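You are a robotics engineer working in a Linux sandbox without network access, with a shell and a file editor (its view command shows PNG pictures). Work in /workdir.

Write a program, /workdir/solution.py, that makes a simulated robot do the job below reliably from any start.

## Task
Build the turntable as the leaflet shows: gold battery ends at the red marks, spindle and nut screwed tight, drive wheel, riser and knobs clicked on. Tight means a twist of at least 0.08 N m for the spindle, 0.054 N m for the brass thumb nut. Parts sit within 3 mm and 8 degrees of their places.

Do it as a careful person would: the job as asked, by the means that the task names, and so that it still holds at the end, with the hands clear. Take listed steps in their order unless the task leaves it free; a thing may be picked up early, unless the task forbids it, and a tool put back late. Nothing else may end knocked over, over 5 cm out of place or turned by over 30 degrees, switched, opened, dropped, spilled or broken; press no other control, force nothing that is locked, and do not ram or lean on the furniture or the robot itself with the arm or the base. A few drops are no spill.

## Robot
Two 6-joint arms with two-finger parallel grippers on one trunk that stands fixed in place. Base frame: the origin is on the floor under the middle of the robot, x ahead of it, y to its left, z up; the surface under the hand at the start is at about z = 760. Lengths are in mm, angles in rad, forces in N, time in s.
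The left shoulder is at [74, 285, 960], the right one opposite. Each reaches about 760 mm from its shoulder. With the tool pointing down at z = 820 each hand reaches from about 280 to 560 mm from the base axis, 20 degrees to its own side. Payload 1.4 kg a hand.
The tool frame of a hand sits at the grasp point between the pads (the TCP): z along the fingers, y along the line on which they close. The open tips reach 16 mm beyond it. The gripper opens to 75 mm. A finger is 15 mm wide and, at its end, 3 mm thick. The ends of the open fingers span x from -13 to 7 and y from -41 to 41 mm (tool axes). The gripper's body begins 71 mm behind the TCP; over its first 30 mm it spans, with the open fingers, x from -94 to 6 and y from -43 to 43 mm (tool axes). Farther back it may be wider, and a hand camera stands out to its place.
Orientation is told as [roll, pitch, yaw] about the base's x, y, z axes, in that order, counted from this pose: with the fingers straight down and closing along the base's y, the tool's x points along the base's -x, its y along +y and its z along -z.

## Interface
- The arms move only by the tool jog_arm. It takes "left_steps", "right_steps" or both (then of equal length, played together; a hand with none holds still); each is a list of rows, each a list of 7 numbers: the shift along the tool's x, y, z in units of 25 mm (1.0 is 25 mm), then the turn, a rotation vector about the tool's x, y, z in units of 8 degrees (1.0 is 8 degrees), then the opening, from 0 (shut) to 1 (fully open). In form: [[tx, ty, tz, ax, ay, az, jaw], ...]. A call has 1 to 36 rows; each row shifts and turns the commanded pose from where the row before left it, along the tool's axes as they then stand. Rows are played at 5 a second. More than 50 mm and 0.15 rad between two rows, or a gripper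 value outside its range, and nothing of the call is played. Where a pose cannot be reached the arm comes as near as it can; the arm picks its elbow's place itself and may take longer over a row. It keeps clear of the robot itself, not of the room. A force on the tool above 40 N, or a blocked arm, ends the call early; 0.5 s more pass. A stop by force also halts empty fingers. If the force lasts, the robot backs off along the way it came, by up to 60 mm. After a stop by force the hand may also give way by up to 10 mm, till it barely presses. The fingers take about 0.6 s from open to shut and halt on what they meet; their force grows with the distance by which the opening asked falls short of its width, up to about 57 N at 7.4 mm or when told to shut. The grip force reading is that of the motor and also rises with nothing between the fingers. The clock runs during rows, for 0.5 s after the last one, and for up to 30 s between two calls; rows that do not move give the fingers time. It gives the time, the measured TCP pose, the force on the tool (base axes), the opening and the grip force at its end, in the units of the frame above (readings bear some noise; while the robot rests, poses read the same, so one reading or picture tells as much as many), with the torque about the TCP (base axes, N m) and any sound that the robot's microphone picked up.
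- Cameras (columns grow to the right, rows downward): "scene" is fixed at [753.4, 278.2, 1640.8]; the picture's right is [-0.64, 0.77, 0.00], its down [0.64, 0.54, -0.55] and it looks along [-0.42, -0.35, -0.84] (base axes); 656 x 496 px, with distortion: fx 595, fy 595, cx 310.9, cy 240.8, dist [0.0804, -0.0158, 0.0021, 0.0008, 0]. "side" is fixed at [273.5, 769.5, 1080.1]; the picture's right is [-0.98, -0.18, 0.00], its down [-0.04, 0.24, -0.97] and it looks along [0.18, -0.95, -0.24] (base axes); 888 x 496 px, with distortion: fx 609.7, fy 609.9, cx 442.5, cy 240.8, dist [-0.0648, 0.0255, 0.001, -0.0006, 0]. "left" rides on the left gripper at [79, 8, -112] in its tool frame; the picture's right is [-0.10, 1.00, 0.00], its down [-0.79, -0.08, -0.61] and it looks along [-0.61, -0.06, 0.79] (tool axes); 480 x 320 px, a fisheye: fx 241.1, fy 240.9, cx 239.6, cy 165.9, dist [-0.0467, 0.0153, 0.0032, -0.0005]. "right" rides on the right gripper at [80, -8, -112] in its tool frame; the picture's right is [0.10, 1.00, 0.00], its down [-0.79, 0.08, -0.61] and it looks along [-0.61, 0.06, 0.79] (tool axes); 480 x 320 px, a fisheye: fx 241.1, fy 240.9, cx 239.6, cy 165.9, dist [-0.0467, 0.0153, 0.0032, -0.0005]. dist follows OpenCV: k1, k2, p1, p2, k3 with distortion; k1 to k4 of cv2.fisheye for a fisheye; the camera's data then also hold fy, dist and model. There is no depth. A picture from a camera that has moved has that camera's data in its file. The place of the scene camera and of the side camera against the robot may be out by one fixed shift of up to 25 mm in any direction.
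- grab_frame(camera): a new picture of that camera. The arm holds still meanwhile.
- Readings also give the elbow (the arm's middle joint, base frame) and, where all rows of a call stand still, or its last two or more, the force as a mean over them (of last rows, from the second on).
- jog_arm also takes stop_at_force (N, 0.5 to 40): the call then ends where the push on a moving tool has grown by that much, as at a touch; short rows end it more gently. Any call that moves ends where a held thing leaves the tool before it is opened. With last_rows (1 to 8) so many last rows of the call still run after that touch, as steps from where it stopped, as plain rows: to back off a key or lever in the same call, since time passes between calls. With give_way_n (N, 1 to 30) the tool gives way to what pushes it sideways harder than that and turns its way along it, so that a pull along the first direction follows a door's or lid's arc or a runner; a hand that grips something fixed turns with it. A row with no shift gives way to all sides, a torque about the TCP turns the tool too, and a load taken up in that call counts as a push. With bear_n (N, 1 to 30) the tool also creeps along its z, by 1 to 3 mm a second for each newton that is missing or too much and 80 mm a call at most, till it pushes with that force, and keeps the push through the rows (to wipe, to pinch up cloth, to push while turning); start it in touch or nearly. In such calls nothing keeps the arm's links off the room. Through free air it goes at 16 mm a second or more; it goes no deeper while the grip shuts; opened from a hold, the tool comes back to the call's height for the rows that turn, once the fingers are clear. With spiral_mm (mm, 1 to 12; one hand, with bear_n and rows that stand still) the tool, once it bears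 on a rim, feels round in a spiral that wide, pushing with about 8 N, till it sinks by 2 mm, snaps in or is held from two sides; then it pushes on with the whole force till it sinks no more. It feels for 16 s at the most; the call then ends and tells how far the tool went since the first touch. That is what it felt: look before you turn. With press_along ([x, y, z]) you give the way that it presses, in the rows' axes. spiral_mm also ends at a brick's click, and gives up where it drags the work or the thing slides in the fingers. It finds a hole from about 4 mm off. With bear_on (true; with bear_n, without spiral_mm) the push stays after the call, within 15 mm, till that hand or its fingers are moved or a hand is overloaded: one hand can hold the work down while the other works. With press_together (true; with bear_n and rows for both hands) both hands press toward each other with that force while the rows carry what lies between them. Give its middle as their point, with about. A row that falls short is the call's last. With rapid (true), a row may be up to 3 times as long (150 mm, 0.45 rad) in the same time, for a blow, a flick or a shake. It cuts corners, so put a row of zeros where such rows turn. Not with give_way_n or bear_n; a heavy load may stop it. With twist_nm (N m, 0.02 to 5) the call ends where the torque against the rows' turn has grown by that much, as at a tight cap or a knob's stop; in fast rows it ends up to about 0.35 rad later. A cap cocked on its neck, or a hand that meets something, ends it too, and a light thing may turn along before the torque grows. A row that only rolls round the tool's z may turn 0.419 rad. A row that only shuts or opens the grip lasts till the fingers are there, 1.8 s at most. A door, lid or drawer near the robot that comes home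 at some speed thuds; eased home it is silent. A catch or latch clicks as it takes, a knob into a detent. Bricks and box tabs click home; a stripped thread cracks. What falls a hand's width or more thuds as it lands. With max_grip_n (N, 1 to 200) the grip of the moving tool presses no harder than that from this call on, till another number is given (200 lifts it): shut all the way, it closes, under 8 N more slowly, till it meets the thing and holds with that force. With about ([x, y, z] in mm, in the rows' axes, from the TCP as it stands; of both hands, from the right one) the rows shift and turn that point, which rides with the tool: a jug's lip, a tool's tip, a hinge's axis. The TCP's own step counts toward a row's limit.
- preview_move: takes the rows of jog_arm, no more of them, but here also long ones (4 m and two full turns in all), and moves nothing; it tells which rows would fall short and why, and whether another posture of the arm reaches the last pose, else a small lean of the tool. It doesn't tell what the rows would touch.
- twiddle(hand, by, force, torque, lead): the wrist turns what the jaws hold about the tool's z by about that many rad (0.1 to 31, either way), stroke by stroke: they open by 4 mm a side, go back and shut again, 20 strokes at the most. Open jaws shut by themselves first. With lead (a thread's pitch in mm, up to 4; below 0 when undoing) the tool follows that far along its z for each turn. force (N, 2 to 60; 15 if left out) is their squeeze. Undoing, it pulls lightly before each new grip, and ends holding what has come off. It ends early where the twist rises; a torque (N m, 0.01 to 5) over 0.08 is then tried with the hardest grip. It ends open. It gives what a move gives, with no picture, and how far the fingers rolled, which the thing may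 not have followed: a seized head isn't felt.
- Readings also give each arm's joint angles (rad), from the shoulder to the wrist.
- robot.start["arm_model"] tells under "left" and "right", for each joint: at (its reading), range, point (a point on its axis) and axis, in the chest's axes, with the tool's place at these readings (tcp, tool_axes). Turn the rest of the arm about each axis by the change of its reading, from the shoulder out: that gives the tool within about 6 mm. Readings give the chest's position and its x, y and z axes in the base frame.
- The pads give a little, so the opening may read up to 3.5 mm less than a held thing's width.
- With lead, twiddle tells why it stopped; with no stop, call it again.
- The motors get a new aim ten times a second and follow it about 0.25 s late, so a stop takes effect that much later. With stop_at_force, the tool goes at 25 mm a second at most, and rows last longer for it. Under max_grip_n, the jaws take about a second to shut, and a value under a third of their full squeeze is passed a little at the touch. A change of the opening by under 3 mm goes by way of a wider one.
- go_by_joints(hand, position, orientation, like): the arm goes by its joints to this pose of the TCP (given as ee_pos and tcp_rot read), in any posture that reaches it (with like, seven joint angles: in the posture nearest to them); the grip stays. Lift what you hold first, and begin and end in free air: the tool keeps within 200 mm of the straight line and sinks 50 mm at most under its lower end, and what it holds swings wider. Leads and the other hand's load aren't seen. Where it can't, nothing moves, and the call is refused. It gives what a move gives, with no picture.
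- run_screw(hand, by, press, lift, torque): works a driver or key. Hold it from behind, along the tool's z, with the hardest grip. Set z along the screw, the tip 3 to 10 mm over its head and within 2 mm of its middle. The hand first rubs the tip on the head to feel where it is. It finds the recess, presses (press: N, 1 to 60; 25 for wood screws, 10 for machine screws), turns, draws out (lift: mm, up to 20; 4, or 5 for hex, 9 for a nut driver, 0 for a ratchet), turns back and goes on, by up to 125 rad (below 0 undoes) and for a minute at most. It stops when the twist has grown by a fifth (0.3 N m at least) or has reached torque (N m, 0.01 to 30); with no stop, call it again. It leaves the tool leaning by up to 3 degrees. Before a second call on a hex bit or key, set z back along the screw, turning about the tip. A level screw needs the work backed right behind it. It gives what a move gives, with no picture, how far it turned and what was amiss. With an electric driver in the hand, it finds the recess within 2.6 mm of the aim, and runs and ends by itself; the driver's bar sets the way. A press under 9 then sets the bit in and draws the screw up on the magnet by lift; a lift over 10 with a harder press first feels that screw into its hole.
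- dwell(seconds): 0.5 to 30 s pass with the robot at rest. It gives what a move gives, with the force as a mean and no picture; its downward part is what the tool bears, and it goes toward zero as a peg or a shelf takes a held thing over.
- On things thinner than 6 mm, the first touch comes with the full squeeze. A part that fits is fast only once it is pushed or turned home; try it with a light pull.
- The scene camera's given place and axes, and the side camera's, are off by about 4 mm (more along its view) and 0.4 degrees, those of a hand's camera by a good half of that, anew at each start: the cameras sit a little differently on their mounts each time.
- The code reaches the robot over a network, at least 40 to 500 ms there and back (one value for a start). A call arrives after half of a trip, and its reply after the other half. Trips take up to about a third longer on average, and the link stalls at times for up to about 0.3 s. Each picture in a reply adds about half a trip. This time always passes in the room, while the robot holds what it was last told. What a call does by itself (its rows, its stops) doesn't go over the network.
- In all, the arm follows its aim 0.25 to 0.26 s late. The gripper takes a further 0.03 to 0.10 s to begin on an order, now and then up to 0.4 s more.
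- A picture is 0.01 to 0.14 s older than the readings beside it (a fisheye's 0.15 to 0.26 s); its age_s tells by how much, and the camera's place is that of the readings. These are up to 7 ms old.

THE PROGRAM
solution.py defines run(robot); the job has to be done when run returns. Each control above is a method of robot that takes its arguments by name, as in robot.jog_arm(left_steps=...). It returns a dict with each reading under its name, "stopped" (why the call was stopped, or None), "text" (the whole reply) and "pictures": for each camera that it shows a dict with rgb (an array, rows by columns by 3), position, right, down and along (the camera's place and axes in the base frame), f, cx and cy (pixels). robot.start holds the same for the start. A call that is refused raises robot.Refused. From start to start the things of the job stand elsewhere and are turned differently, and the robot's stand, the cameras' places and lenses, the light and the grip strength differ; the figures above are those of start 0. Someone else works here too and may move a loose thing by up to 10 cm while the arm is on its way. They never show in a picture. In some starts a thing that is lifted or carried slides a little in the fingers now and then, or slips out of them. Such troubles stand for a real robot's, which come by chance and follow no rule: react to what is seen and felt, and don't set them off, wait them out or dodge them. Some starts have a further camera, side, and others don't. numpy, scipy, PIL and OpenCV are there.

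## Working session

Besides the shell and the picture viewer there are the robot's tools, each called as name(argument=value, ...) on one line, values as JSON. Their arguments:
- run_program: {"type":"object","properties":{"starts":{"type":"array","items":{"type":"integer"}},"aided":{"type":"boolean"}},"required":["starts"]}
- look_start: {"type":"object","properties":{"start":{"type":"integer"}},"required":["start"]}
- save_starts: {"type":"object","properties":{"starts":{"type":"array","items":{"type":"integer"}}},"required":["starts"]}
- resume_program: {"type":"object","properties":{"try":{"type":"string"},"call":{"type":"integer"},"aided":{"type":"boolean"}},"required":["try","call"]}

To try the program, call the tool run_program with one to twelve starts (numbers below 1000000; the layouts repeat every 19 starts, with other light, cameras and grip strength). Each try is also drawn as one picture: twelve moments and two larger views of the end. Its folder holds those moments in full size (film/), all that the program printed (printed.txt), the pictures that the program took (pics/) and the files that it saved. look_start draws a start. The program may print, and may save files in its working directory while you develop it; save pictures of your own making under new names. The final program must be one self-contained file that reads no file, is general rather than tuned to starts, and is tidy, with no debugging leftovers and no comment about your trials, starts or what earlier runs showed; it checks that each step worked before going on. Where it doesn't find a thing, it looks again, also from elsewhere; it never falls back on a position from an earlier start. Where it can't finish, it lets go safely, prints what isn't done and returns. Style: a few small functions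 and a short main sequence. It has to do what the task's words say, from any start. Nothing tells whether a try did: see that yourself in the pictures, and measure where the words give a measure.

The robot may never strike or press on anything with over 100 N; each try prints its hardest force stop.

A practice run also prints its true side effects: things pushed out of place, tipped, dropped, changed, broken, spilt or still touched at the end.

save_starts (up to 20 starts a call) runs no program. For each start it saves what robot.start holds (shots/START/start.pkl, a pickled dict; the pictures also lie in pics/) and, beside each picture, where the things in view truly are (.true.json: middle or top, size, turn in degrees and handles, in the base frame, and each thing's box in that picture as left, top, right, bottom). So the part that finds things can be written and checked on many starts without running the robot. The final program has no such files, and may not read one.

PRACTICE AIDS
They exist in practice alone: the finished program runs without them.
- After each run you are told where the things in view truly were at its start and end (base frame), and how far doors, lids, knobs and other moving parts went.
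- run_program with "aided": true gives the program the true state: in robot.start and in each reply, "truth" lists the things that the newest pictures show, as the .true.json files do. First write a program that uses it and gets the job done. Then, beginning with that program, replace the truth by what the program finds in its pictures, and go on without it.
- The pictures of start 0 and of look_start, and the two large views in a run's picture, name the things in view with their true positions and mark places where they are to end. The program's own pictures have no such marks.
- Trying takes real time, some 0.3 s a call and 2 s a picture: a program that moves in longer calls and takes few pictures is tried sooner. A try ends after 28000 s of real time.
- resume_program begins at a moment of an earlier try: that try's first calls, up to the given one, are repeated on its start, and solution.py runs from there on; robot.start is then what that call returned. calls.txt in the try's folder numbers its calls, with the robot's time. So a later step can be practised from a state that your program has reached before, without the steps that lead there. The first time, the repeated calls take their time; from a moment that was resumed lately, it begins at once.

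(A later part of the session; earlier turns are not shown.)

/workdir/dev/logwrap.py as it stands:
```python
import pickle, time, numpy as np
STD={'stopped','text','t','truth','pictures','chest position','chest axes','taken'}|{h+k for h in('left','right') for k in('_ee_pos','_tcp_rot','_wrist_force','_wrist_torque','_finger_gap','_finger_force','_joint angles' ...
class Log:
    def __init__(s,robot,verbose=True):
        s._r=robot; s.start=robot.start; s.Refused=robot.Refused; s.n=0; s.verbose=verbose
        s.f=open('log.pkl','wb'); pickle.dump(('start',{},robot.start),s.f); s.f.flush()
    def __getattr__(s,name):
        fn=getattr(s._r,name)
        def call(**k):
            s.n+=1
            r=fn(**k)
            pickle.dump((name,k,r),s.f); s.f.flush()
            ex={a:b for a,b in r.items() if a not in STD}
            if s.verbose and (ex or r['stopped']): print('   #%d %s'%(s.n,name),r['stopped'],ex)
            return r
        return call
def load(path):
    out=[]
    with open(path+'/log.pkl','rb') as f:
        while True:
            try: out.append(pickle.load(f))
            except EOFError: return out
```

```bash
cd /workdir && wc -l src/*.py dev/harness.py && cat solution.py
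```

```text
  220 src/a_geometry.py
  177 src/b_vision.py
  131 src/c_kit.py
  246 src/d_arm.py
  236 src/e_bench.py
  146 src/f_plan.py
  310 src/g_work.py
  179 dev/harness.py
 1645 total
import sys; sys.path.insert(0,'/workdir/dev')
from harness import *
def probe(robot):
    B=find_kit(robot); take_stock(B); a=B.arms[1]
    p=min(B.parts[14:16],key=lambda p:p.frame[2,2]); m=apply(p.frame,p.middle)
    aims=np.array([spin(Z,yaw)@spin(Y,180-tilt) for yaw in range(-180,180,10) for tilt in range(-30,61,10)]); tools=pose(m)@aims@pose((-10,0,-60))
    for side in(1,-1):
        for el in(.7,1.5):
            d=unit(side*p.frame[:3,2]*(1,1,0)+el*Z); c=effort(a,tools)+100*(1-unit((tools@a.mount)[:,:3,3]-m)@d)
            for i in np.argsort(c)[:40]:
                if np.isfinite(c[i]) and crowding(tools[i],OPEN,B.obstacles())<.1:
                    make_way(B,a); travel(B,a,tools[i]); B.look(a); say('VIEW',side,el,c[i],ang(tools[i])); break
def run(robot):
    go(robot,probe if os.getcwd().endswith('start35') else None)
```

```bash
cd /workdir && cat src/a_geometry.py src/b_vision.py
```

```text
import contextlib
import copy
import functools
import itertools

import cv2
import numpy as np
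from scipy.linalg import block_diag
from scipy.sparse.csgraph import dijkstra
from scipy.spatial import ConvexHull
from scipy.spatial.transform import Rotation

X, Y, Z = np.eye(3)


# ---------------------------------------------------------------- poses

def pose(place=(0, 0, 0), turn=(0, 0, 0)):
    """A 4x4 pose from a place and either a rotation vector or a rotation matrix."""
    result = np.eye(4)
    result[:3, :3] = turn if np.ndim(turn) == 2 else cv2.Rodrigues(np.array(turn, float))[0]
    result[:3, 3] = place
    return result


def poses(places, turns):
    """Many poses from places and rotation vectors."""
    result = np.tile(np.eye(4), (len(turns), 1, 1))
    result[:, :3, :3], result[:, :3, 3] = Rotation.from_rotvec(turns).as_matrix(), places
    return result


def spin(axis, degrees):
    return pose(turn=np.asarray(axis) * np.radians(degrees))


def raised(frame, height):
    return pose(height * Z) @ frame


def inverse(frame):
    return pose(-frame[:3, 3] @ frame[:3, :3], frame[:3, :3].T)


def apply(frame, points):
    return np.asarray(points, float) @ frame[:3, :3].T + frame[:3, 3]


def turn_of(frame):
    return Rotation.from_matrix(frame[:3, :3]).as_rotvec()


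def nudged(frame, twist):
    """The frame shifted by twist[:3] and turned about its own origin by twist[3:]."""
    return pose(frame[:3, 3] + twist[:3], pose(turn=twist[3:])[:3, :3] @ frame[:3, :3])


def twist_between(start, end):
    return np.r_[end[:3, 3] - start[:3, 3], turn_of(end[:3, :3] @ start[:3, :3].T)]


def shifts_within(x, y, z, step):
    """Pure shifts on a grid that reaches so far to either side."""
    places = np.stack(np.meshgrid(*(np.arange(-(far // step), far // step + 1) * step for far in (x, y, z))), -1)
    return poses(places.reshape(-1, 3), np.zeros((places.size // 3, 3)))


def unit(vectors):
    return vectors / (np.linalg.norm(vectors, axis=-1, keepdims=True) + 1e-12)


# ---------------------------------------------------------------- solids

class Block:
    """The convex hull of some corners."""

    def __init__(self, corners, colour):
        self.corners, self.colour = np.array(corners, float), colour
        hull = ConvexHull(self.corners)
        self.planes = np.unique(hull.equations.round(7), axis=0)
        self.centre = self.corners.mean(0)
        self.radius = np.linalg.norm(self.corners - self.centre, axis=1).max()
        points, tangents = [], []
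        creases = {tuple(sorted(set(hull.simplices[i]) & set(hull.simplices[j])))
                   for i, others in enumerate(hull.neighbors) for j in others
                   if hull.equations[i, :3] @ hull.equations[j, :3] < 0.9999}
        for a, b in self.corners[sorted(creases)]:
            count = int(np.linalg.norm(b - a) + 1.37)
            points.append(a + np.outer(np.arange(count) + 0.5, b - a) / count)
            tangents.append(np.tile(unit(b - a), (count, 1)))
        self.points, self.tangents = np.vstack(points), np.vstack(tangents)

    def outline(self, eye):
        return self.points, self.tangents

    def hit(self, eye, rays):
        """How far each ray runs from the eye to the solid; infinite where it misses."""
        slope = rays @ self.planes[:, :3].T + 1e-12
        reach = -(self.planes[:, :3] @ eye + self.planes[:, 3]) / slope
        enter = np.where(slope < 0, reach, 0).max(1)
        leave = np.where(slope > 0, reach, np.inf).min(1)
        return np.where(enter < leave, enter, np.inf)

    def distance(self, points):
        return (points @ self.planes[:, :3].T + self.planes[:, 3]).max(1)


class Tube:
    """A cylinder along z through the point (x, y), with an optional bore."""

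    def __init__(self, outer, bottom, top, colour, bore=0.0, x=0.0, y=0.0):
        self.outer, self.bore, self.colour = outer, bore, colour
        self.half = (top - bottom) / 2
        self.centre = np.array([x, y, (top + bottom) / 2])
        self.radius = np.hypot(outer, self.half)
        points, tangents = [], []
        for radius in filter(None, (outer, bore)):
            angles = np.linspace(0, 2 * np.pi, int(6 * radius + 8.37), endpoint=False)
            ring = np.c_[np.cos(angles), np.sin(angles), 0 * angles]
            points += [self.centre + radius * ring + side * self.half * Z for side in (1, -1)]
            tangents += [np.cross(Z, ring)] * 2
        self.points, self.tangents = np.vstack(points), np.vstack(tangents)

    def outline(self, eye):
        away = eye - self.centre
        spread = np.arccos(min(1.0, self.outer / np.hypot(*away[:2])))
        count = int(2 * self.half + 1.37)
        heights = np.outer((2 * np.arange(count) + 1) / count - 1, self.half * Z)
        flanks = [self.centre + heights + self.outer * np.array([np.cos(angle), np.sin(angle), 0])
                  for angle in np.arctan2(away[1], away[0]) + np.array([spread, -spread])]
        return np.vstack([self.points, *flanks]), np.vstack([self.tangents, np.tile(Z, (2 * count, 1))])

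    def hit(self, eye, rays):
        eye = eye - self.centre
        flat = rays[:, 0] ** 2 + rays[:, 1] ** 2 + 1e-12
        nearest = -(rays[:, :2] @ eye[:2]) / flat

        def chord(radius):
            return np.sqrt(np.maximum(nearest ** 2 - (eye[:2] @ eye[:2] - radius ** 2) / flat, 0))

        caps = (np.array([[self.half], [-self.half]]) - eye[2]) / (rays[:, 2] + 1e-12)
        wall, hole = chord(self.outer), chord(self.bore)
        enter = np.maximum(caps.min(0), nearest - wall)
        enter = np.where(abs(enter - nearest) < hole, nearest + hole, enter)
        return np.where((0 < enter) & (enter < np.minimum(caps.max(0), nearest + wall)), enter, np.inf)

    def distance(self, points):
        points = points - self.centre
        out = np.hypot(points[:, 0], points[:, 1])
        wall = np.maximum(out - self.outer, self.bore - out) if self.bore else out - self.outer
        return np.maximum(wall, abs(points[:, 2]) - self.half)


def box(xs, ys, zs, colour, frame=np.eye(4)):
    return Block(apply(frame, [(x, y, z) for x in xs for y in ys for z in zs]), colour)


def span(middle, width):
    return middle - width / 2, middle + width / 2


class Thing:
    """Solids that move as one, on their own or riding on a carrier."""

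    def __init__(self, name, solids, frame=np.eye(4)):
        self.name, self.solids, self.carrier, self.local = name, solids, None, frame
        self.centres = np.array([solid.centre for solid in solids])
        self.radii = np.array([solid.radius for solid in solids])

    @property
    def frame(self):
        return self.carrier.frame @ self.local if self.carrier else self.local

    @frame.setter
    def frame(self, frame):
        frame = inverse(self.carrier.frame) @ frame if self.carrier else frame
        self.local = pose(frame[:3, 3], turn_of(frame))

    def ride_on(self, carrier):
        frame, self.carrier = self.frame, carrier
        self.frame = frame


def clearance(thing, frame, others, enough=15.0):
    """About how near a thing at that frame comes to the others, up to `enough`."""
    for other in others:
        relative = inverse(other.frame) @ frame
        apart = np.linalg.norm(apply(relative, thing.centres)[:, None] - other.centres, axis=2)
        for solid, near in zip(thing.solids, apart - thing.radii[:, None] - other.radii < enough):
            if near.any():
                points, back = apply(relative, solid.points[::3]), inverse(relative)
                for index in np.flatnonzero(near & (solid.distance(apply(back, other.centres)) < other.radii + enough)):
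                    facing = other.solids[index]
                    enough = min(enough, facing.distance(points).min(), solid.distance(apply(back, facing.points[::4])).min())
    return enough


def trace(things, eye, rays):
    """Depth and colour of what each ray meets first; rays that meet nothing get the table's colour."""
    depth, colour = np.full(len(rays), np.inf), np.tile(TABLE, (len(rays), 1))
    for thing in things:
        own_eye, own_rays = apply(inverse(thing.frame), eye), rays @ thing.frame[:3, :3]
        towards = thing.centres - own_eye
        margins = (towards ** 2).sum(1) - thing.radii ** 2
        passing = towards @ own_rays.T > np.where(margins > 0, abs(margins) ** 0.5, -np.inf)[:, None]
        for index in np.flatnonzero(passing.any(1)):
            near, solid = np.flatnonzero(passing[index]), thing.solids[index]
            reach = solid.hit(own_eye, own_rays[near])
            first = reach < depth[near]
            depth[near[first]], colour[near[first]] = reach[first], solid.colour
    return depth, colour


# Red, green, blue and how far the brightness depends on what the surface mirrors.
TABLE, GREEN, WOOD = (97, 87, 71, 0.), (77, 100, 84, 0.), (140, 116, 80, .4)
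WHITE, BLACK, SLATE = (155, 154, 150, 0.), (37, 38, 38, 0.), (63, 65, 68, 0.)
RED, ORANGE, YELLOW = (140, 52, 50, 0.), (155, 84, 37, .5), (196, 166, 45, 0.)
BLUE, PINE, GILT = (55, 86, 140, 0.), (28, 69, 40, 0.), (75, 80, 35, 0.)
BRASS, STEEL, POLISH = (140, 110, 37, .5), (135, 135, 135, 1.), (100, 100, 100, .8)
GREY, LEAD, BRONZE = (96, 97, 101, .7), (52, 53, 52, .7), (66, 48, 14, .7)
from a_geometry import *


# ---------------------------------------------------------------- pictures

def tint(colours):
    """Colours on a scale where hue counts for much and brightness for little."""
    colours = np.asarray(colours, np.float32)[..., :3] + 12
    brightness = colours.mean(-1, keepdims=True)
    return colours / brightness + 0.06 * np.log(brightness)


class Picture:
    """A camera picture with its lens; `frame` is where the camera is believed to have been."""

    def __init__(self, data):
        self.focal = np.array([data["f"], data.get("fy", data["f"])])
        self.middle = np.array([data["cx"], data["cy"]])
        self.fisheye = data.get("model") == "fisheye"
        self.bend = np.array(data.get("dist", np.zeros(5)), float)
        axes = Rotation.from_matrix(np.transpose([data["right"], data["down"], data["along"]]))
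        self.frame = self.told = pose(data["position"], axes.as_matrix())
        rgb = np.asarray(data["rgb"], np.float32)
        self.rgb = 120 * rgb / (cv2.GaussianBlur(rgb.mean(2), (0, 0), 12)[..., None] + 20)
        self.green = (rgb[..., 1] > 1.15 * rgb[..., 0]) & (rgb[..., 1] > 1.05 * rgb[..., 2]) & (rgb[..., 1] > 50)
        self.tints = tint(rgb * GREEN[:3] / np.median(rgb[self.green], axis=0) if self.green.sum() > 2000 else rgb)
        self.smooth = cv2.GaussianBlur(self.rgb, (0, 0), 0.6)
        self.blind, self.blurred = np.zeros(self.rgb.shape[:2], np.uint8), {}

    def pixels(self, points):
        x, y, z = np.moveaxis(apply(inverse(self.frame), points), -1, 0)
        k = self.bend
        if self.fisheye:
            out = np.hypot(x, y) + 1e-9
            angle = np.arctan2(out, z)
            scale = angle * np.polyval([*k[::-1], 1], angle ** 2) / out
            return np.stack([x * scale, y * scale], -1) * self.focal + self.middle
        x, y = x / np.maximum(z, 1), y / np.maximum(z, 1)
        out = np.minimum(x * x + y * y, 1.5)
        scale = np.polyval([k[4], k[1], k[0], 1], out) + 2 * (k[2] * y + k[3] * x)
        return np.stack([x * scale + k[3] * out, y * scale + k[2] * out], -1) * self.focal + self.middle

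    def shows(self, pixels):
        height, width = self.blind.shape
        column = np.clip(np.rint(pixels[..., 0]), 0, width - 1).astype(int)
        row = np.clip(np.rint(pixels[..., 1]), 0, height - 1).astype(int)
        inside = (column > 2) & (column < width - 3) & (row > 2) & (row < height - 3)
        if self.fisheye:
            inside &= np.hypot(column - width / 2, row - height / 2) < 0.49 * width
        return inside & (self.blind[row, column] == 0)

    def sample(self, pixels, image=None, method=cv2.INTER_CUBIC):
        """Colours at a two-dimensional array of pixel positions."""
        return cv2.remap(self.smooth if image is None else image, pixels.astype(np.float32), None,
                         method, borderMode=cv2.BORDER_REPLICATE)

    def trace(self, things, points):
        """Depth and colour of what the camera should see of the things in the directions of these points."""
        return trace(things, self.frame[:3, 3], unit(points - self.frame[:3, 3]))

    def slopes(self, blur):
        if blur not in self.blurred:
            image = cv2.GaussianBlur(self.rgb, (0, 0), blur)
            self.blurred[blur] = cv2.Sobel(image, -1, 1, 0) / 8, cv2.Sobel(image, -1, 0, 1) / 8
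        return self.blurred[blur]

    def cover(self, thing):
        """Leave out what this thing hides."""
        for solid in thing.solids:
            corners = self.pixels(apply(thing.frame, solid.points[::2]))
            cv2.fillConvexPoly(self.blind, cv2.convexHull(np.rint(corners).astype(np.int32)), 1)
        self.blind = cv2.dilate(self.blind, np.ones((7, 7), np.uint8))


class Edges:
    """Points on those edges of `things` that a picture should show, with the step in colour across each."""

    def __init__(self, picture, things, others=(), spacing=2.0):
        self.picture, self.things = picture, list(things)
        eye, everything = picture.frame[:3, 3], [*things, *others]
        outlines = [(number, *solid.outline(apply(inverse(thing.frame), eye)))
                    for number, thing in enumerate(things) for solid in thing.solids]
        self.owner = np.concatenate([np.full(len(points), number) for number, points, _ in outlines])
        self.local = np.vstack([np.stack([points, points + 0.1 * along], 1) for _, points, along in outlines])
        points, pixels, _ = self.lay()
        rays = unit(points[:, 0] - eye)
        across = np.cross(rays, unit(points[:, 1] - points[:, 0]))
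        keep = np.flatnonzero(picture.shows(pixels) & (np.linalg.norm(across, axis=1) > 0.2))
        keep = keep[trace(everything, eye, rays[keep])[0] > np.linalg.norm(points[keep, 0] - eye, axis=1) - 0.3]
        sides = rays[keep] + np.multiply.outer([-1.2, -0.1, 0.1, 1.2], unit(across[keep])) / picture.focal[0]
        colours = trace(everything, eye, unit(sides).reshape(-1, 3))[1].reshape(4, len(keep), 4)
        steps = np.linalg.norm(np.diff(colours, axis=0), axis=2)
        clean = np.flatnonzero((steps[1] > 15) & (np.maximum(steps[0], steps[2]) < 0.5 * steps[1]))
        clean = clean[np.unique(np.rint(pixels[keep[clean]] / spacing) @ (1, 4096), return_index=True)[1]]
        self.owner, self.local = self.owner[keep[clean]], self.local[keep[clean]]
        self.step = unit((colours[2] - colours[1])[clean, :3])
        self.shine = colours[1:3, clean, 3].max(0)

    def lay(self):
        """The edge points in the room (each with a neighbour along its edge), their pixels and pixel normals."""
        frames = np.array([thing.frame for thing in self.things])[self.owner]
        points = self.local @ frames[:, :3, :3].transpose(0, 2, 1) + frames[:, None, :3, 3]
        pixels = self.picture.pixels(points)
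        return points, pixels[:, 0], unit((pixels[:, 1] - pixels[:, 0])[:, ::-1] * (-1, 1))

    def likeness(self, slopes):
        """How well colour slopes (points by samples by colours) agree with the expected steps."""
        size = np.linalg.norm(slopes, axis=-1)
        agreed = np.maximum(np.einsum("ijk,ik->ij", slopes, self.step), 0)
        return np.maximum(agreed ** 2 / (size + 1e-6), size * self.shine[:, None] ** 2)

    def measure(self, pixels, normals, reach):
        """Offset along the normal to the best edge within reach, and that edge's strength."""
        offsets = np.arange(-reach - 1, reach + 1.01, 0.5)
        line = pixels[:, None] + offsets[:, None] * normals[:, None]
        aside = normals[:, None, ::-1] * (-0.6, 0.6)
        profile = (self.picture.sample(line + aside) + self.picture.sample(line - aside)) / 2
        score = self.likeness(profile[:, 2:] - profile[:, :-2])
        left, middle, right = score[:, :-2], score[:, 1:-1], score[:, 2:]
        offsets = offsets[2:-2]
        peaks = middle * ((middle >= left) & (middle > right))
        best = np.arange(len(pixels)), np.argmax(peaks * np.exp(-(offsets / reach) ** 2), axis=1)
        finer = 0.25 * (left[best] - right[best]) / (left[best] - 2 * middle[best] + right[best] - 1e-6)
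        return offsets[best[1]] + np.clip(finer, -0.5, 0.5), peaks[best]

    def align(self, doubts, reaches=(5, 3, 2)):
        """Move the camera and the things in `doubts` (body: covariance of its pose) till the edges fit.

        Gives the covariances that remain, and notes in `found` which edge points the picture bears out."""
        self.found = np.zeros(len(self.owner), bool)
        if len(self.owner) < 8:
            return doubts
        priors = [body.frame for body in doubts]
        spread, moved = block_diag(*doubts.values()), np.zeros(6 * len(doubts))
        for reach in reaches:
            points, pixels, normals = self.lay()
            offsets, strength = self.measure(pixels, normals, reach)
            shift = ((self.picture.pixels(points[:, :1] + np.eye(3) / 100) - pixels[:, None]) * normals[:, None]).sum(2)
            slopes = 100 * np.hstack([np.c_[shift, np.cross(points[:, 0] - body.frame[:3, 3], shift)]
                                      * self.carried_by(body)[:, None] for body in doubts])
            offsets = offsets + slopes @ moved
            for scale in (reach, reach / 2, reach / 4, reach / 4):
                weights = 4 * strength ** 2 / (strength ** 2 + 60) / (1 + ((offsets - slopes @ moved) / scale) ** 2) ** 2
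                remaining = np.linalg.solve(np.eye(len(moved)) + spread @ (slopes.T * weights) @ slopes, spread)
                moved = remaining @ slopes.T @ (weights * offsets)
            for body, prior, twist in zip(doubts, priors, moved.reshape(-1, 6)):
                body.frame = nudged(prior, twist)
        self.found = (abs(offsets - slopes @ moved) < 0.9) & (strength > 3)
        return {body: remaining[6 * i:6 * i + 6, 6 * i:6 * i + 6] for i, body in enumerate(doubts)}

    def carried_by(self, body):
        if body is self.picture:
            return np.full(len(self.owner), -1)
        return np.array([body in (thing, thing.carrier) for thing in self.things])[self.owner]

    def scores(self, motions, blur):
        """How well the edges match the blurred picture, from 0 to 1, after each of these motions."""
        if len(self.owner) < 8:
            return np.zeros(len(motions))
        if len(motions) > 1500:
            return np.concatenate([self.scores(half, blur) for half in np.array_split(motions, 2)])
        points, _, normals = self.lay()
        pixels = self.picture.pixels((motions[:, :3, :3] @ points[:, 0].T).transpose(2, 0, 1) + motions[:, :3, 3])
        slopes = sum(self.picture.sample(pixels, image, cv2.INTER_LINEAR) * normal[:, None, None].astype(np.float32)
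                     for image, normal in zip(self.picture.slopes(blur), normals.T))
        strength = self.likeness(slopes) * self.picture.shows(pixels)
        return (strength / (strength + 8 / blur)).mean(0)

    def share(self, thing=None, credit=0):
        """The part of a thing's edge points, or of all, that the last alignment found, with so many more counted as found."""
        found = self.found if thing is None else self.found[self.carried_by(thing)]
        return (found.sum() + credit) / max(len(found) + credit, 12)


def doubt(shift, degrees):
    """A pose covariance from the likely shifts and turns, each one number or one for each axis."""
    return np.diag(np.r_[np.ones(3) * shift, np.ones(3) * np.radians(degrees)] ** 2)
```

```bash
cd /workdir && cat src/c_kit.py src/d_arm.py
```

```text
from b_vision import *


# ---------------------------------------------------------------- the kit

TABLE_TOP, MAT_TOP, FLOOR = 760, 9, 19
MAT_HALF = np.array([118.5, 348, 0])
LYING, DOWN = spin(Y, 90), spin(Y, 180)
TIP, PAD, OPEN = 16, 12 * Z, 75
ROLLER_STANDS = [pose((81.5, y, 22.5)) @ LYING for y in (-142, -198, -254, -310)]
BATTERY_STANDS = [pose((-72.7, y, 18.7)) @ LYING for y in (-141, -193)]


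def forks(frame, foot, top, apart, colour):
    """The two notched uprights that carry a roller's axle."""
    return [box(span(x, 2.6), ys, zs, colour, frame) for x in (apart, -apart) for ys, zs in
            (((-5.8, 5.8), (foot, top - 5.5)), ((2.7, 5.8), (top - 5.5, top)), ((-5.8, -2.7), (top - 5.5, top)))]


def cradle(x, y, foot, top, apart, colour):
    """The four ribs that hold a battery."""
    return [box(span(x + along, 5.5), span(y + aside, 2.6), (foot, top), colour)
            for along in (18, -18) for aside in (apart, -apart)]


def make_room(frame):
    """The table, the leaflet's easel behind the mat and the far corners, where other things may stand."""
    easel = [(x + 0.55 * z, y, z) for x in (150, 300) for y in (-340, 340) for z in (0, 330)]
    corners = [box((50, 300), (460 * side, 600 * side), (0, 40), TABLE) for side in (1, -1)]
    return Thing("room", [box((-300, 300), (-600, 600), (-30, 0), TABLE), Block(easel, WHITE), *corners], frame)


def make_stand(frame):
    """The beam that carries the arms and their feet, from the point between the shoulders."""
    feet = [Tube(50, -98, 50, BLACK, y=y) for y in (300, -300)]
    return Thing("stand", [box((-100, 100), (-440, 440), (-180, -98), BLACK), *feet], frame)


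def make_mat(frame):
    solids = [box((-118.3, 116.9), span(0.4, 694.8), (8, MAT_TOP), GREEN),
              box((-118.9, 117.5), span(0.4, 696), (0, 8), WOOD),
              box(span(7.7, 12), span(-312, 47), (MAT_TOP, 18), WOOD),
              Tube(7.9, 11, 22, WOOD, 4.1, 7.4, -252), Tube(7.9, MAT_TOP, 11, WOOD, 0, 7.4, -252)]
    solids += [Tube(6, MAT_TOP, 17, WOOD, x=-92.2, y=y) for y in (140, 195)]
    for stand in ROLLER_STANDS:
        solids += forks(pose(stand[:3, 3] * (1, 1, 0)), MAT_TOP, 27, 7.5, WOOD)
    for stand in BATTERY_STANDS:
        solids += cradle(*stand[:2, 3], MAT_TOP, 17, 10, WOOD)
    return Thing("mat", solids, frame)


def make_base(frame):
    solids = [Tube(85.8, 14.1, 28.9, WHITE, 82.8), Tube(83.8, 15, FLOOR, WHITE),
              box((-120, -84), (-47.9, 47.9), (14.1, 27.6), WHITE),
              Tube(10.7, FLOOR, 30.5, BRASS, 5), Tube(15.3, FLOOR, 24.8, BLACK, 12.4, x=60),
              box(span(-50, 9.6), span(0, 47.4), (FLOOR, 26.2), BLACK)]
    for side in (1, -1):
        solids += [Tube(5.3, FLOOR, FLOOR + 0.1, RED, x=-19 * side, y=54 * side),
                   Tube(2.7, 27.6, 38.1, STEEL, x=-101, y=24 * side), *cradle(0, 36 * side, FLOOR, 26.4, 9, BLACK)]
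        solids += [box(span(x, 1), span(36 * side, 10), (FLOOR, 33.5), WHITE) for x in (26.2, -26.2)]
    for angle in (45, 135, 225, 315):
        solids += forks(spin(Z, angle) @ pose(58 * X), FLOOR, 39.8, 7.1, BLACK)
    return Thing("base", solids, frame)


class Part(Thing):
    """A part, built round its own z, with its `site` on the base and the `depth` by which it goes in there.

    It is gripped across `width`: a part that stands with the fingertips down to `grip` over its foot,
    a part that lies (`grip` is None) at its middle. Some parts come on a `stand` on the mat."""

    def __init__(self, name, solids, site, depth, width, grip=None, stand=None, joint="loose", weight=0):
        super().__init__(name, solids, None)
        self.site, self.depth, self.width, self.stand, self.joint, self.weight = site, depth, width, stand, joint, weight
        self.points = np.vstack([solid.points for solid in solids])
        self.middle = (self.points[:, 2].min() + self.points[:, 2].max()) / 2 * Z
        self.bulk, self.size = np.percentile(np.linalg.norm(self.points - self.middle, axis=1), (50, 100))
        turns = [spin(Z, angle) for angle in range(0, 360, 10)]
        grips = [self.grip_at(grip, angle) for angle in range(-180, 180, 5)]
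        if name == "roller":
            turns += [turn @ DOWN for turn in turns]
        if name == "board":
            turns, grips = turns[:1], grips + [spin(Z, 180) @ each for each in grips]
        self.holds = np.array(turns) @ np.array(grips)[:, None]

    def grip_at(self, grip, angle):
        """The tool's pose on the part when it is tilted by this angle about the line between its pads."""
        aside = np.clip((45 - (45 - angle) % 90) / 11, -2.3, 2.3)
        tool = spin(Y, 180 - angle) @ pose(-PAD - aside * X)
        if grip is None:
            return tool
        corners = apply(tool, [(-6, 0, TIP), (6.5, 0, TIP)])[:, 2]
        return raised(tool, grip - corners.min() if abs(angle) <= 90 else self.points[:, 2].max() - grip - corners.max())

    def attitudes(self, step):
        """The poses in which the part may rest on a flat ground with its middle over the origin, upright first."""
        tilts = [spin(Y, angle) @ pose(-self.middle) for angle in range(-1, 361 if self.name == "board" else 182)]
        heights = [-apply(tilt, self.points)[:, 2].min() for tilt in tilts]
        return [raised(spin(Z, angle) @ tilts[i], heights[i]) for i in range(1, len(tilts) - 1)
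                if i == 1 or heights[i] < min(heights[i - 1], heights[i + 1], min(heights) + 7.1)
                for angle in range(0, 360, step if self.name == "board" or abs(tilts[i][2, 2]) < 0.99 else 360)]


def make_parts():
    """The parts in the leaflet's order."""
    roller = [Tube(10.8, -4.1, 4.1, ORANGE), Tube(1.6, -13, 13, STEEL)]
    battery = [Tube(6.7, -24.2, 10.6, BLACK), Tube(6.7, 10.6, 24.2, BRASS)]
    board = [box(span(0, 1.6), span(0, 39.6), (0, 25.6), PINE), box((-4.2, 0), (-13.2, -4.8), (10, 21.5), BLUE),
             box((-2.4, 0), (3.5, 15), (11.2, 19.8), BLACK), box((-0.9, 0), (-17.3, 17.3), (0, 6), GILT)]
    motor = [Tube(11.7, 1.3, 5, RED), Tube(10.5, 0, 2, RED), Tube(11.7, 5, 15.6, STEEL), Tube(11.7, 15.6, 15.7, POLISH), Tube(1.3, 15.6, 25, STEEL)]
    wheel = [Tube(14.6, 0, 9.4, BLACK), Tube(9.9, 8, 9.5, YELLOW)]
    spindle = [Tube(10, 10.7, 20.9, STEEL), Tube(10, 20.9, 21, POLISH), Tube(3.9, 0, 60, STEEL)]
    bearing = [Tube(10.8, 0, 7, STEEL, 4), Tube(9, 6, 7.1, RED, 6)]
    platter = [Tube(78.7, 0, 13.6, SLATE), Tube(19.6, 13.6, 25.6, BLACK, 4.2)]
    nut = [Tube(11.9, 0, 11.9, BRONZE, 4.2), Tube(11.85, 11, 12, BRASS, 4.25)]
    knob = [Tube(9, 0, 7, LEAD), Tube(8.6, 7, 14.5, LEAD), Tube(8.55, 14, 14.6, GREY)]
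    riser = [Tube(24.5, 0, 35, WHITE), Tube(21.9, 30, 35.1, SLATE)]
    return [*(Part("roller", roller, spin(Z, angle) @ pose((58, 0, 37)) @ LYING, 14, 22, stand=stand)
              for angle, stand in zip((45, 135, 315, 225), ROLLER_STANDS)),
            *(Part("battery", battery, spin(Z, angle) @ pose((0, -36, 26)) @ LYING, 14.5, 14, stand=stand, joint="snug")
              for angle, stand in zip((180, 0), BATTERY_STANDS)),
            Part("board", board, pose((-50.5, 0, 20)), 7, 40, 12, pose((7.5, -312, 11)), "snug"),
            Part("motor", motor, pose((60, 0, FLOOR)), 6, 24, 8, joint="snug"),
            Part("wheel", wheel, pose((60, 0, 36)), 8, 30, 2, joint="click"),
            Part("spindle", spindle, pose(20 * Z), 11, 21, 14, joint="screw"),
            Part("bearing", bearing, pose(41.5 * Z), 38.5, 22, 0.5, pose((-92.2, 140, 17))),
            Part("platter", platter, pose(39 * Z), 30, 40, 16, weight=1),
            Part("washer", [Tube(9.8, 0, 4, BLUE, 4)], pose(65 * Z), 15, 20, 0.5, pose((-92.2, 195, 17))),
            Part("nut", nut, pose(70 * Z), 10, 24, 3, joint="screw"),
            *(Part("knob", knob, pose((-101, y, 30)), 8, 19, 4, joint="click") for y in (24, -24)),
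            Part("riser", riser, pose(53 * Z), 12, 49, 18, joint="click")]
from c_kit import *


# ---------------------------------------------------------------- the arms

AXES = np.array([Z, Y, Y, Y, X, Z])
LINKS = np.array([(20, 0, 0), (0, 0, 264), (245, 0, 60), (0, 0, -74), (0, 0, 0), (-44, 0, -166.3)])
LOWEST, HIGHEST = np.radians([(-100, -15, -68, -175, -85, -115), (100, 115, 70, -5, 85, 115)])
STIFFNESS = np.array([80, 80, 80, 10, 10, 10]) * 1000.0
LAG = np.radians([0.44, 0.76, 0.47, 0.35, 0.38, 0.4])
BACKLASH, WINDUP = np.radians([0.12, 0, 0, 0, 0.04, 0.04]), np.array([0.1, 0.09, 0.04, 0.05, 0.05, 0.05])
TRIMMERS = [1, 3, 4]


def forward(joints):
    """The tool's pose, from the shoulder."""
    frame = np.eye(4)
    for axis, link, angle in zip(AXES, LINKS, joints):
        frame = frame @ pose(turn=axis * angle)
        frame[:3, 3] += frame[:3, :3] @ link
    return frame @ DOWN


def backward(frames):
    """The joint angles for tool poses from the shoulder; the elbow is stretched for those too far away."""
    axes = frames[..., :3, :3] @ DOWN[:3, :3]
    x, y, z = np.moveaxis(frames[..., :3, 3] - axes @ LINKS[5], -1, 0)
    heading = np.arctan2(y, x)
    turned = (axes[..., 0, :] + 1j * axes[..., 1, :]) * np.exp(-1j * heading)[..., None]
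    pitch = np.arctan2(turned.real[..., 2], axes[..., 2, 2])
    wrist = z + 1j * (np.hypot(x, y) - LINKS[0, 0]) - LINKS[3, 2] * np.exp(1j * pitch)
    upper, fore = LINKS[1, 2], LINKS[2, 2] + 1j * LINKS[2, 0]
    bend = np.arccos(np.clip((abs(wrist) ** 2 - upper ** 2 - abs(fore) ** 2) / (2 * upper * abs(fore)), -1, 1))
    shoulder, elbow = np.angle(wrist / (upper + abs(fore) * np.exp(1j * bend))), bend - np.angle(fore)
    return np.stack([heading, shoulder, elbow, pitch - shoulder - elbow, -np.arcsin(turned.imag[..., 2].clip(-1, 1)),
                     np.arctan2(turned.imag[..., 0], turned.imag[..., 1])], -1)


def rates(function, values):
    """The twist of a pose for a unit change in each of the values that it depends on."""
    frame = function(values)
    return np.transpose([twist_between(frame, function(values + step)) for step in np.eye(len(values)) * 1e-5]) / 1e-5


def strides(start, end, stride):
    """Into how many rows a move between two poses is to be cut."""
    twist = twist_between(start, end)
    return int(max(np.linalg.norm(twist[:3]) / stride, np.linalg.norm(twist[3:]) / 0.135)) + 1


@functools.cache
def make_hand(gap, body=False):
    """The gripper at this opening, in the tool's axes: what its own camera sees of it, or its body with the camera."""
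    cuts = [(TIP, 5.7, -6, 0, 2.7), (-8, 6.8, -25, 0.7, 6.5), (-18, 6.9, -33.5, 1.2, 9.5),
            (-45, 7.1, -58.5, 2.6, 20.7), (-62, 7.3, -78, 3.5, 26.5)]
    solids = [box((-100, 10), span(0, max(gap + 54, 84)), (-72, -62), BLACK), box((-94, 10), (-43, 43), (-100, -72), BLACK)]
    if body:
        solids += [Tube(32, -200, -100, BLACK, x=-44), box((-14, 70), (-12, 12), (-128, -116), BLACK),
                   Block([(x, y, z) for x, z in ((70, -122), (88, -104), (106, -122), (88, -140)) for y in (-21, 21)], BLACK)]
    else:
        solids += [Block([(x, side * (gap / 2 + y), z) for z, front, back, inner, outer in pair
                          for x in (front, back) for y in (inner, outer)], BLACK)
                   for side in (1, -1) for pair in zip(cuts, cuts[1:])]
    return Thing("hand", solids)


class Mishap(Exception):
    """A step did not go as it should."""


def expect(condition, complaint):
    if not condition:
        raise Mishap(complaint)


class Arm:
    """One arm. Its readings are off; `error` holds what its camera has shown about that: for each joint
    an offset, a play that changes as it moves and a sag that grows with its angle, and the shoulder's shift."""

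    PLAY = np.radians([0.08, 0.08, 0.1, 0.2, 0.2, 0.2])
    FIRST_DOUBT = np.diag(np.r_[np.radians([3, 1, 1, 4, 4, 4]), PLAY, [0.003] * 3, 0.02, 0.02, 0.003, 35, 35, 12] ** 2)

    def __init__(self, robot, side):
        self.robot, self.side, self.sign = robot, side, 1 if side == "left" else -1
        self.shoulder = np.add(robot.start["chest position"], (60, 300 * self.sign, 0))
        self.home = backward(pose((215, 120 * self.sign, 70)) @ DOWN)
        self.stand = make_stand(pose(-300 * self.sign * Y))
        self.error, self.doubt = np.zeros(21), self.FIRST_DOUBT
        self.heard, self.burden, self.failures = "", 0, []
        self.note(robot.start)
        self.seen_at, self.opening = self.joints, OPEN
        self.mount = self.told_mount = inverse(self.frame) @ Picture(robot.start["pictures"][side]).told
        self.mount_twists = []

    def note(self, reply, aim=None):
        """Take in the readings. They come from the motors, which lead the joints where they pull toward an aim."""
        turn = Rotation.from_euler("xyz", reply[f"{self.side}_tcp_rot"]).as_matrix()
        motors = backward(pose(reply[f"{self.side}_ee_pos"] - self.shoulder, turn) @ DOWN)
        self.aim = motors if aim is None else aim
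        self.joints = motors - WINDUP * (self.aim - motors) - BACKLASH * np.tanh((self.aim - motors) / np.radians(0.18))
        self.gap, self.reply = reply[f"{self.side}_finger_gap"], reply
        self.heard += str(reply.get("heard", ""))

    # Where the tool truly is.

    @staticmethod
    def gearing(error):
        leverage = np.eye(6)
        leverage[2, 1] = leverage[3, 1:3] = 1
        return np.eye(6) + error[12:18, None] * leverage

    def tool(self, joints, error=None):
        error = self.error if error is None else error
        return pose(self.shoulder + error[18:]) @ forward(self.gearing(error) @ joints + error[:6] + error[6:12])

    @property
    def frame(self):
        return self.tool(self.joints)

    def solve(self, frames):
        joints = backward(pose(-self.shoulder - self.error[18:]) @ frames)
        return (joints - self.error[:6] - self.error[6:12]) @ np.linalg.inv(self.gearing(self.error)).T

    def strain(self, frames):
        """How near the joints come at these tool poses to where a move has failed, or to the ends of their ranges."""
        joints = self.solve(frames)
        slack = np.degrees(np.minimum(joints - LOWEST, HIGHEST - joints).min(-1))
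        elbow = np.degrees(joints[..., 2] - LOWEST[2]) + 8
        shunned = sum(4 * np.exp(-12 * ((joints - failure) ** 2).sum(-1)) for failure in self.failures)
        return np.where(slack > 2, (15 / slack.clip(1)) ** 2 + (40 / elbow.clip(1)) ** 2 + shunned, np.inf)

    # The hand's camera.

    def fit_mount(self, data):
        """Find how the camera sits on its mount from where it sees the fingers."""
        picture, hand = Picture(data), make_hand(round(self.gap))
        picture.frame, picture.blind[215:] = self.told_mount, 1
        shifts = shifts_within(8, 8, 8, 2)
        picture.frame = inverse(shifts[Edges(picture, [hand], spacing=4).scores(shifts, 1.5).argmax()]) @ picture.frame
        edges = Edges(picture, [hand])
        edges.align({picture: doubt(2, 0.2)}, (4, 3, 2))
        if edges.share() > 0.6:
            self.mount_twists.append(twist_between(self.told_mount, picture.frame))
            self.mount = nudged(self.told_mount, np.median(self.mount_twists, axis=0))

    def picture(self):
        """A new picture, with the covariance of the pose it is believed to be taken from."""
        data = self.robot.grab_frame(camera=self.side)["pictures"][self.side]
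        if self.opening == OPEN and len(self.mount_twists) < 7:
            self.fit_mount(data)
        picture = Picture(data)
        picture.frame = self.mount
        picture.cover(make_hand(round(self.gap)))
        kept = np.ones(21)
        kept[6:12] = 0.8 * np.exp(-2 * np.linalg.norm(self.joints - self.seen_at))
        self.error, self.doubt, self.seen_at = self.error * kept, self.doubt * np.outer(kept, kept), self.joints
        self.doubt[6:12, 6:12] += np.diag(self.PLAY ** 2 * (1 - kept[6] ** 2))
        picture.frame = self.frame @ self.mount
        self.slopes = rates(lambda error: self.tool(self.joints, error) @ self.mount, self.error)
        return picture, self.slopes @ self.doubt @ self.slopes.T

    def learn(self, camera, before, after):
        """Take in that the last picture put the camera there and narrowed its covariance."""
        gain = self.doubt @ self.slopes.T @ np.linalg.inv(before)
        self.doubt = self.doubt - gain @ (before - after) @ gain.T
        for _ in range(3):
            self.error = self.error + gain @ twist_between(self.frame @ self.mount, camera)

    # Moving.

    def jump(self, joints):
        """Go by the joints to an aim that does not depend on the earlier ones; tells whether the robot could."""
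        frame = pose(self.shoulder) @ forward(joints) @ DOWN
        try:
            self.note(self.robot.go_by_joints(hand=self.side, position=frame[:3, 3].tolist(),
                                              orientation=Rotation.from_matrix(frame[:3, :3]).as_euler("xyz").tolist(),
                                              like=self.reply[f"{self.side}_joint angles"]), joints)
        except self.robot.Refused:
            return False
        return True

    def play(self, path, **options):
        """Aim at each of these joint angles in turn, five a second, with more in between where they are far apart."""
        aims = [self.aim]
        for aim in np.clip(path, LOWEST - 0.05, HIGHEST + 0.05):
            aims += list(np.linspace(aims[-1], aim, 1 + strides(forward(aims[-1]), forward(aim), 40))[1:])
        steps = [inverse(forward(start)) @ forward(end) for start, end in zip(aims, aims[1:])]
        rows = [np.r_[step[:3, 3] / 25, np.degrees(turn_of(step)) / 8, self.opening / OPEN].tolist() for step in steps]
        for first in range(0, len(rows), 36):
            reply = self.robot.jog_arm(**{f"{self.side}_steps": rows[first:first + 36]}, **options)
            trouble = reply["stopped"] or next((key for key in reply if "out of reach" in key), None)
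            self.note(reply, None if trouble else aims[-1])
            if trouble:
                self.jump(self.joints)
                raise Mishap(trouble)

    def follow(self, path, force=0, **options):
        """Take the joints along a path, each aimed ahead by the lag that its friction causes, pushing down with a force."""
        aims = path + LAG * np.clip(np.diff([self.joints, *path], axis=0) / np.radians(0.1), -1, 1)
        self.play(aims + [self.bend(joints, force) for joints in path], **options)

    def line(self, start, end, stride=8):
        """Joint angles along the straight line between two tool poses."""
        parts = np.linspace(0, 1, 1 + strides(start, end, stride))[1:]
        return self.solve(np.array([nudged(start, part * twist_between(start, end)) for part in parts]))

    def glide(self, *frames, stride=8):
        self.follow(np.vstack([self.line(start, end, stride) for start, end in zip((self.frame, *frames), frames)]))

    def levers(self, point, joints=None):
        """How far a point of the tool moves for a unit turn of each joint."""
        return rates(lambda angles: self.tool(angles) @ pose(point), self.joints if joints is None else joints)[:3]

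    def bend(self, joints, force):
        """How far the aim must lie beyond the joints for the pads to bear their burden and push down with this force."""
        return (self.burden - force) * self.levers(PAD, joints)[2] / STIFFNESS if force != self.burden else np.zeros(6)

    def settle(self, frame, point, upright, level):
        """Trim the shoulder and the wrist till a point of the tool is within so many mm of where `frame` has it."""
        stuck, bend = np.zeros(6), self.bend(self.joints, 0)
        for _ in range(7):
            levers, step, before = self.levers(point)[:, TRIMMERS], np.zeros(6), self.joints
            turns = np.linalg.solve(levers, apply(frame, point) - apply(self.frame, point))
            step[TRIMMERS] = turns * (abs(turns) * np.linalg.norm(levers, axis=0) > (upright, level, level))
            if not step.any() or stuck.max() > 3:
                return
            stuck *= np.sign(step) == np.sign(self.aim - bend - before)
            aim = np.where(step, before + bend + step + np.sign(step) * LAG * (1 + 0.4 * stuck), self.aim)
            if not self.jump(aim):
                self.play([aim])
            stuck += (self.joints - before) * np.sign(step) < abs(step) / 2

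    def press(self, force):
        """Push straight down with this force from where the tool rests, and let up again."""
        rest, bend = self.joints, self.bend(self.joints, force)
        self.play(rest + np.outer([0.25, 0.5, 0.75, 1, 1, 1], bend))
        self.play(self.joints + np.outer([0.5, 0], bend))

    def open(self, gap):
        """Let up every push and open the fingers."""
        self.opening, self.burden = min(gap, OPEN), 0
        self.play([self.joints] * 2, max_grip_n=200)

    def shut(self, force):
        self.opening = 0
        self.play([self.aim], max_grip_n=force)
```

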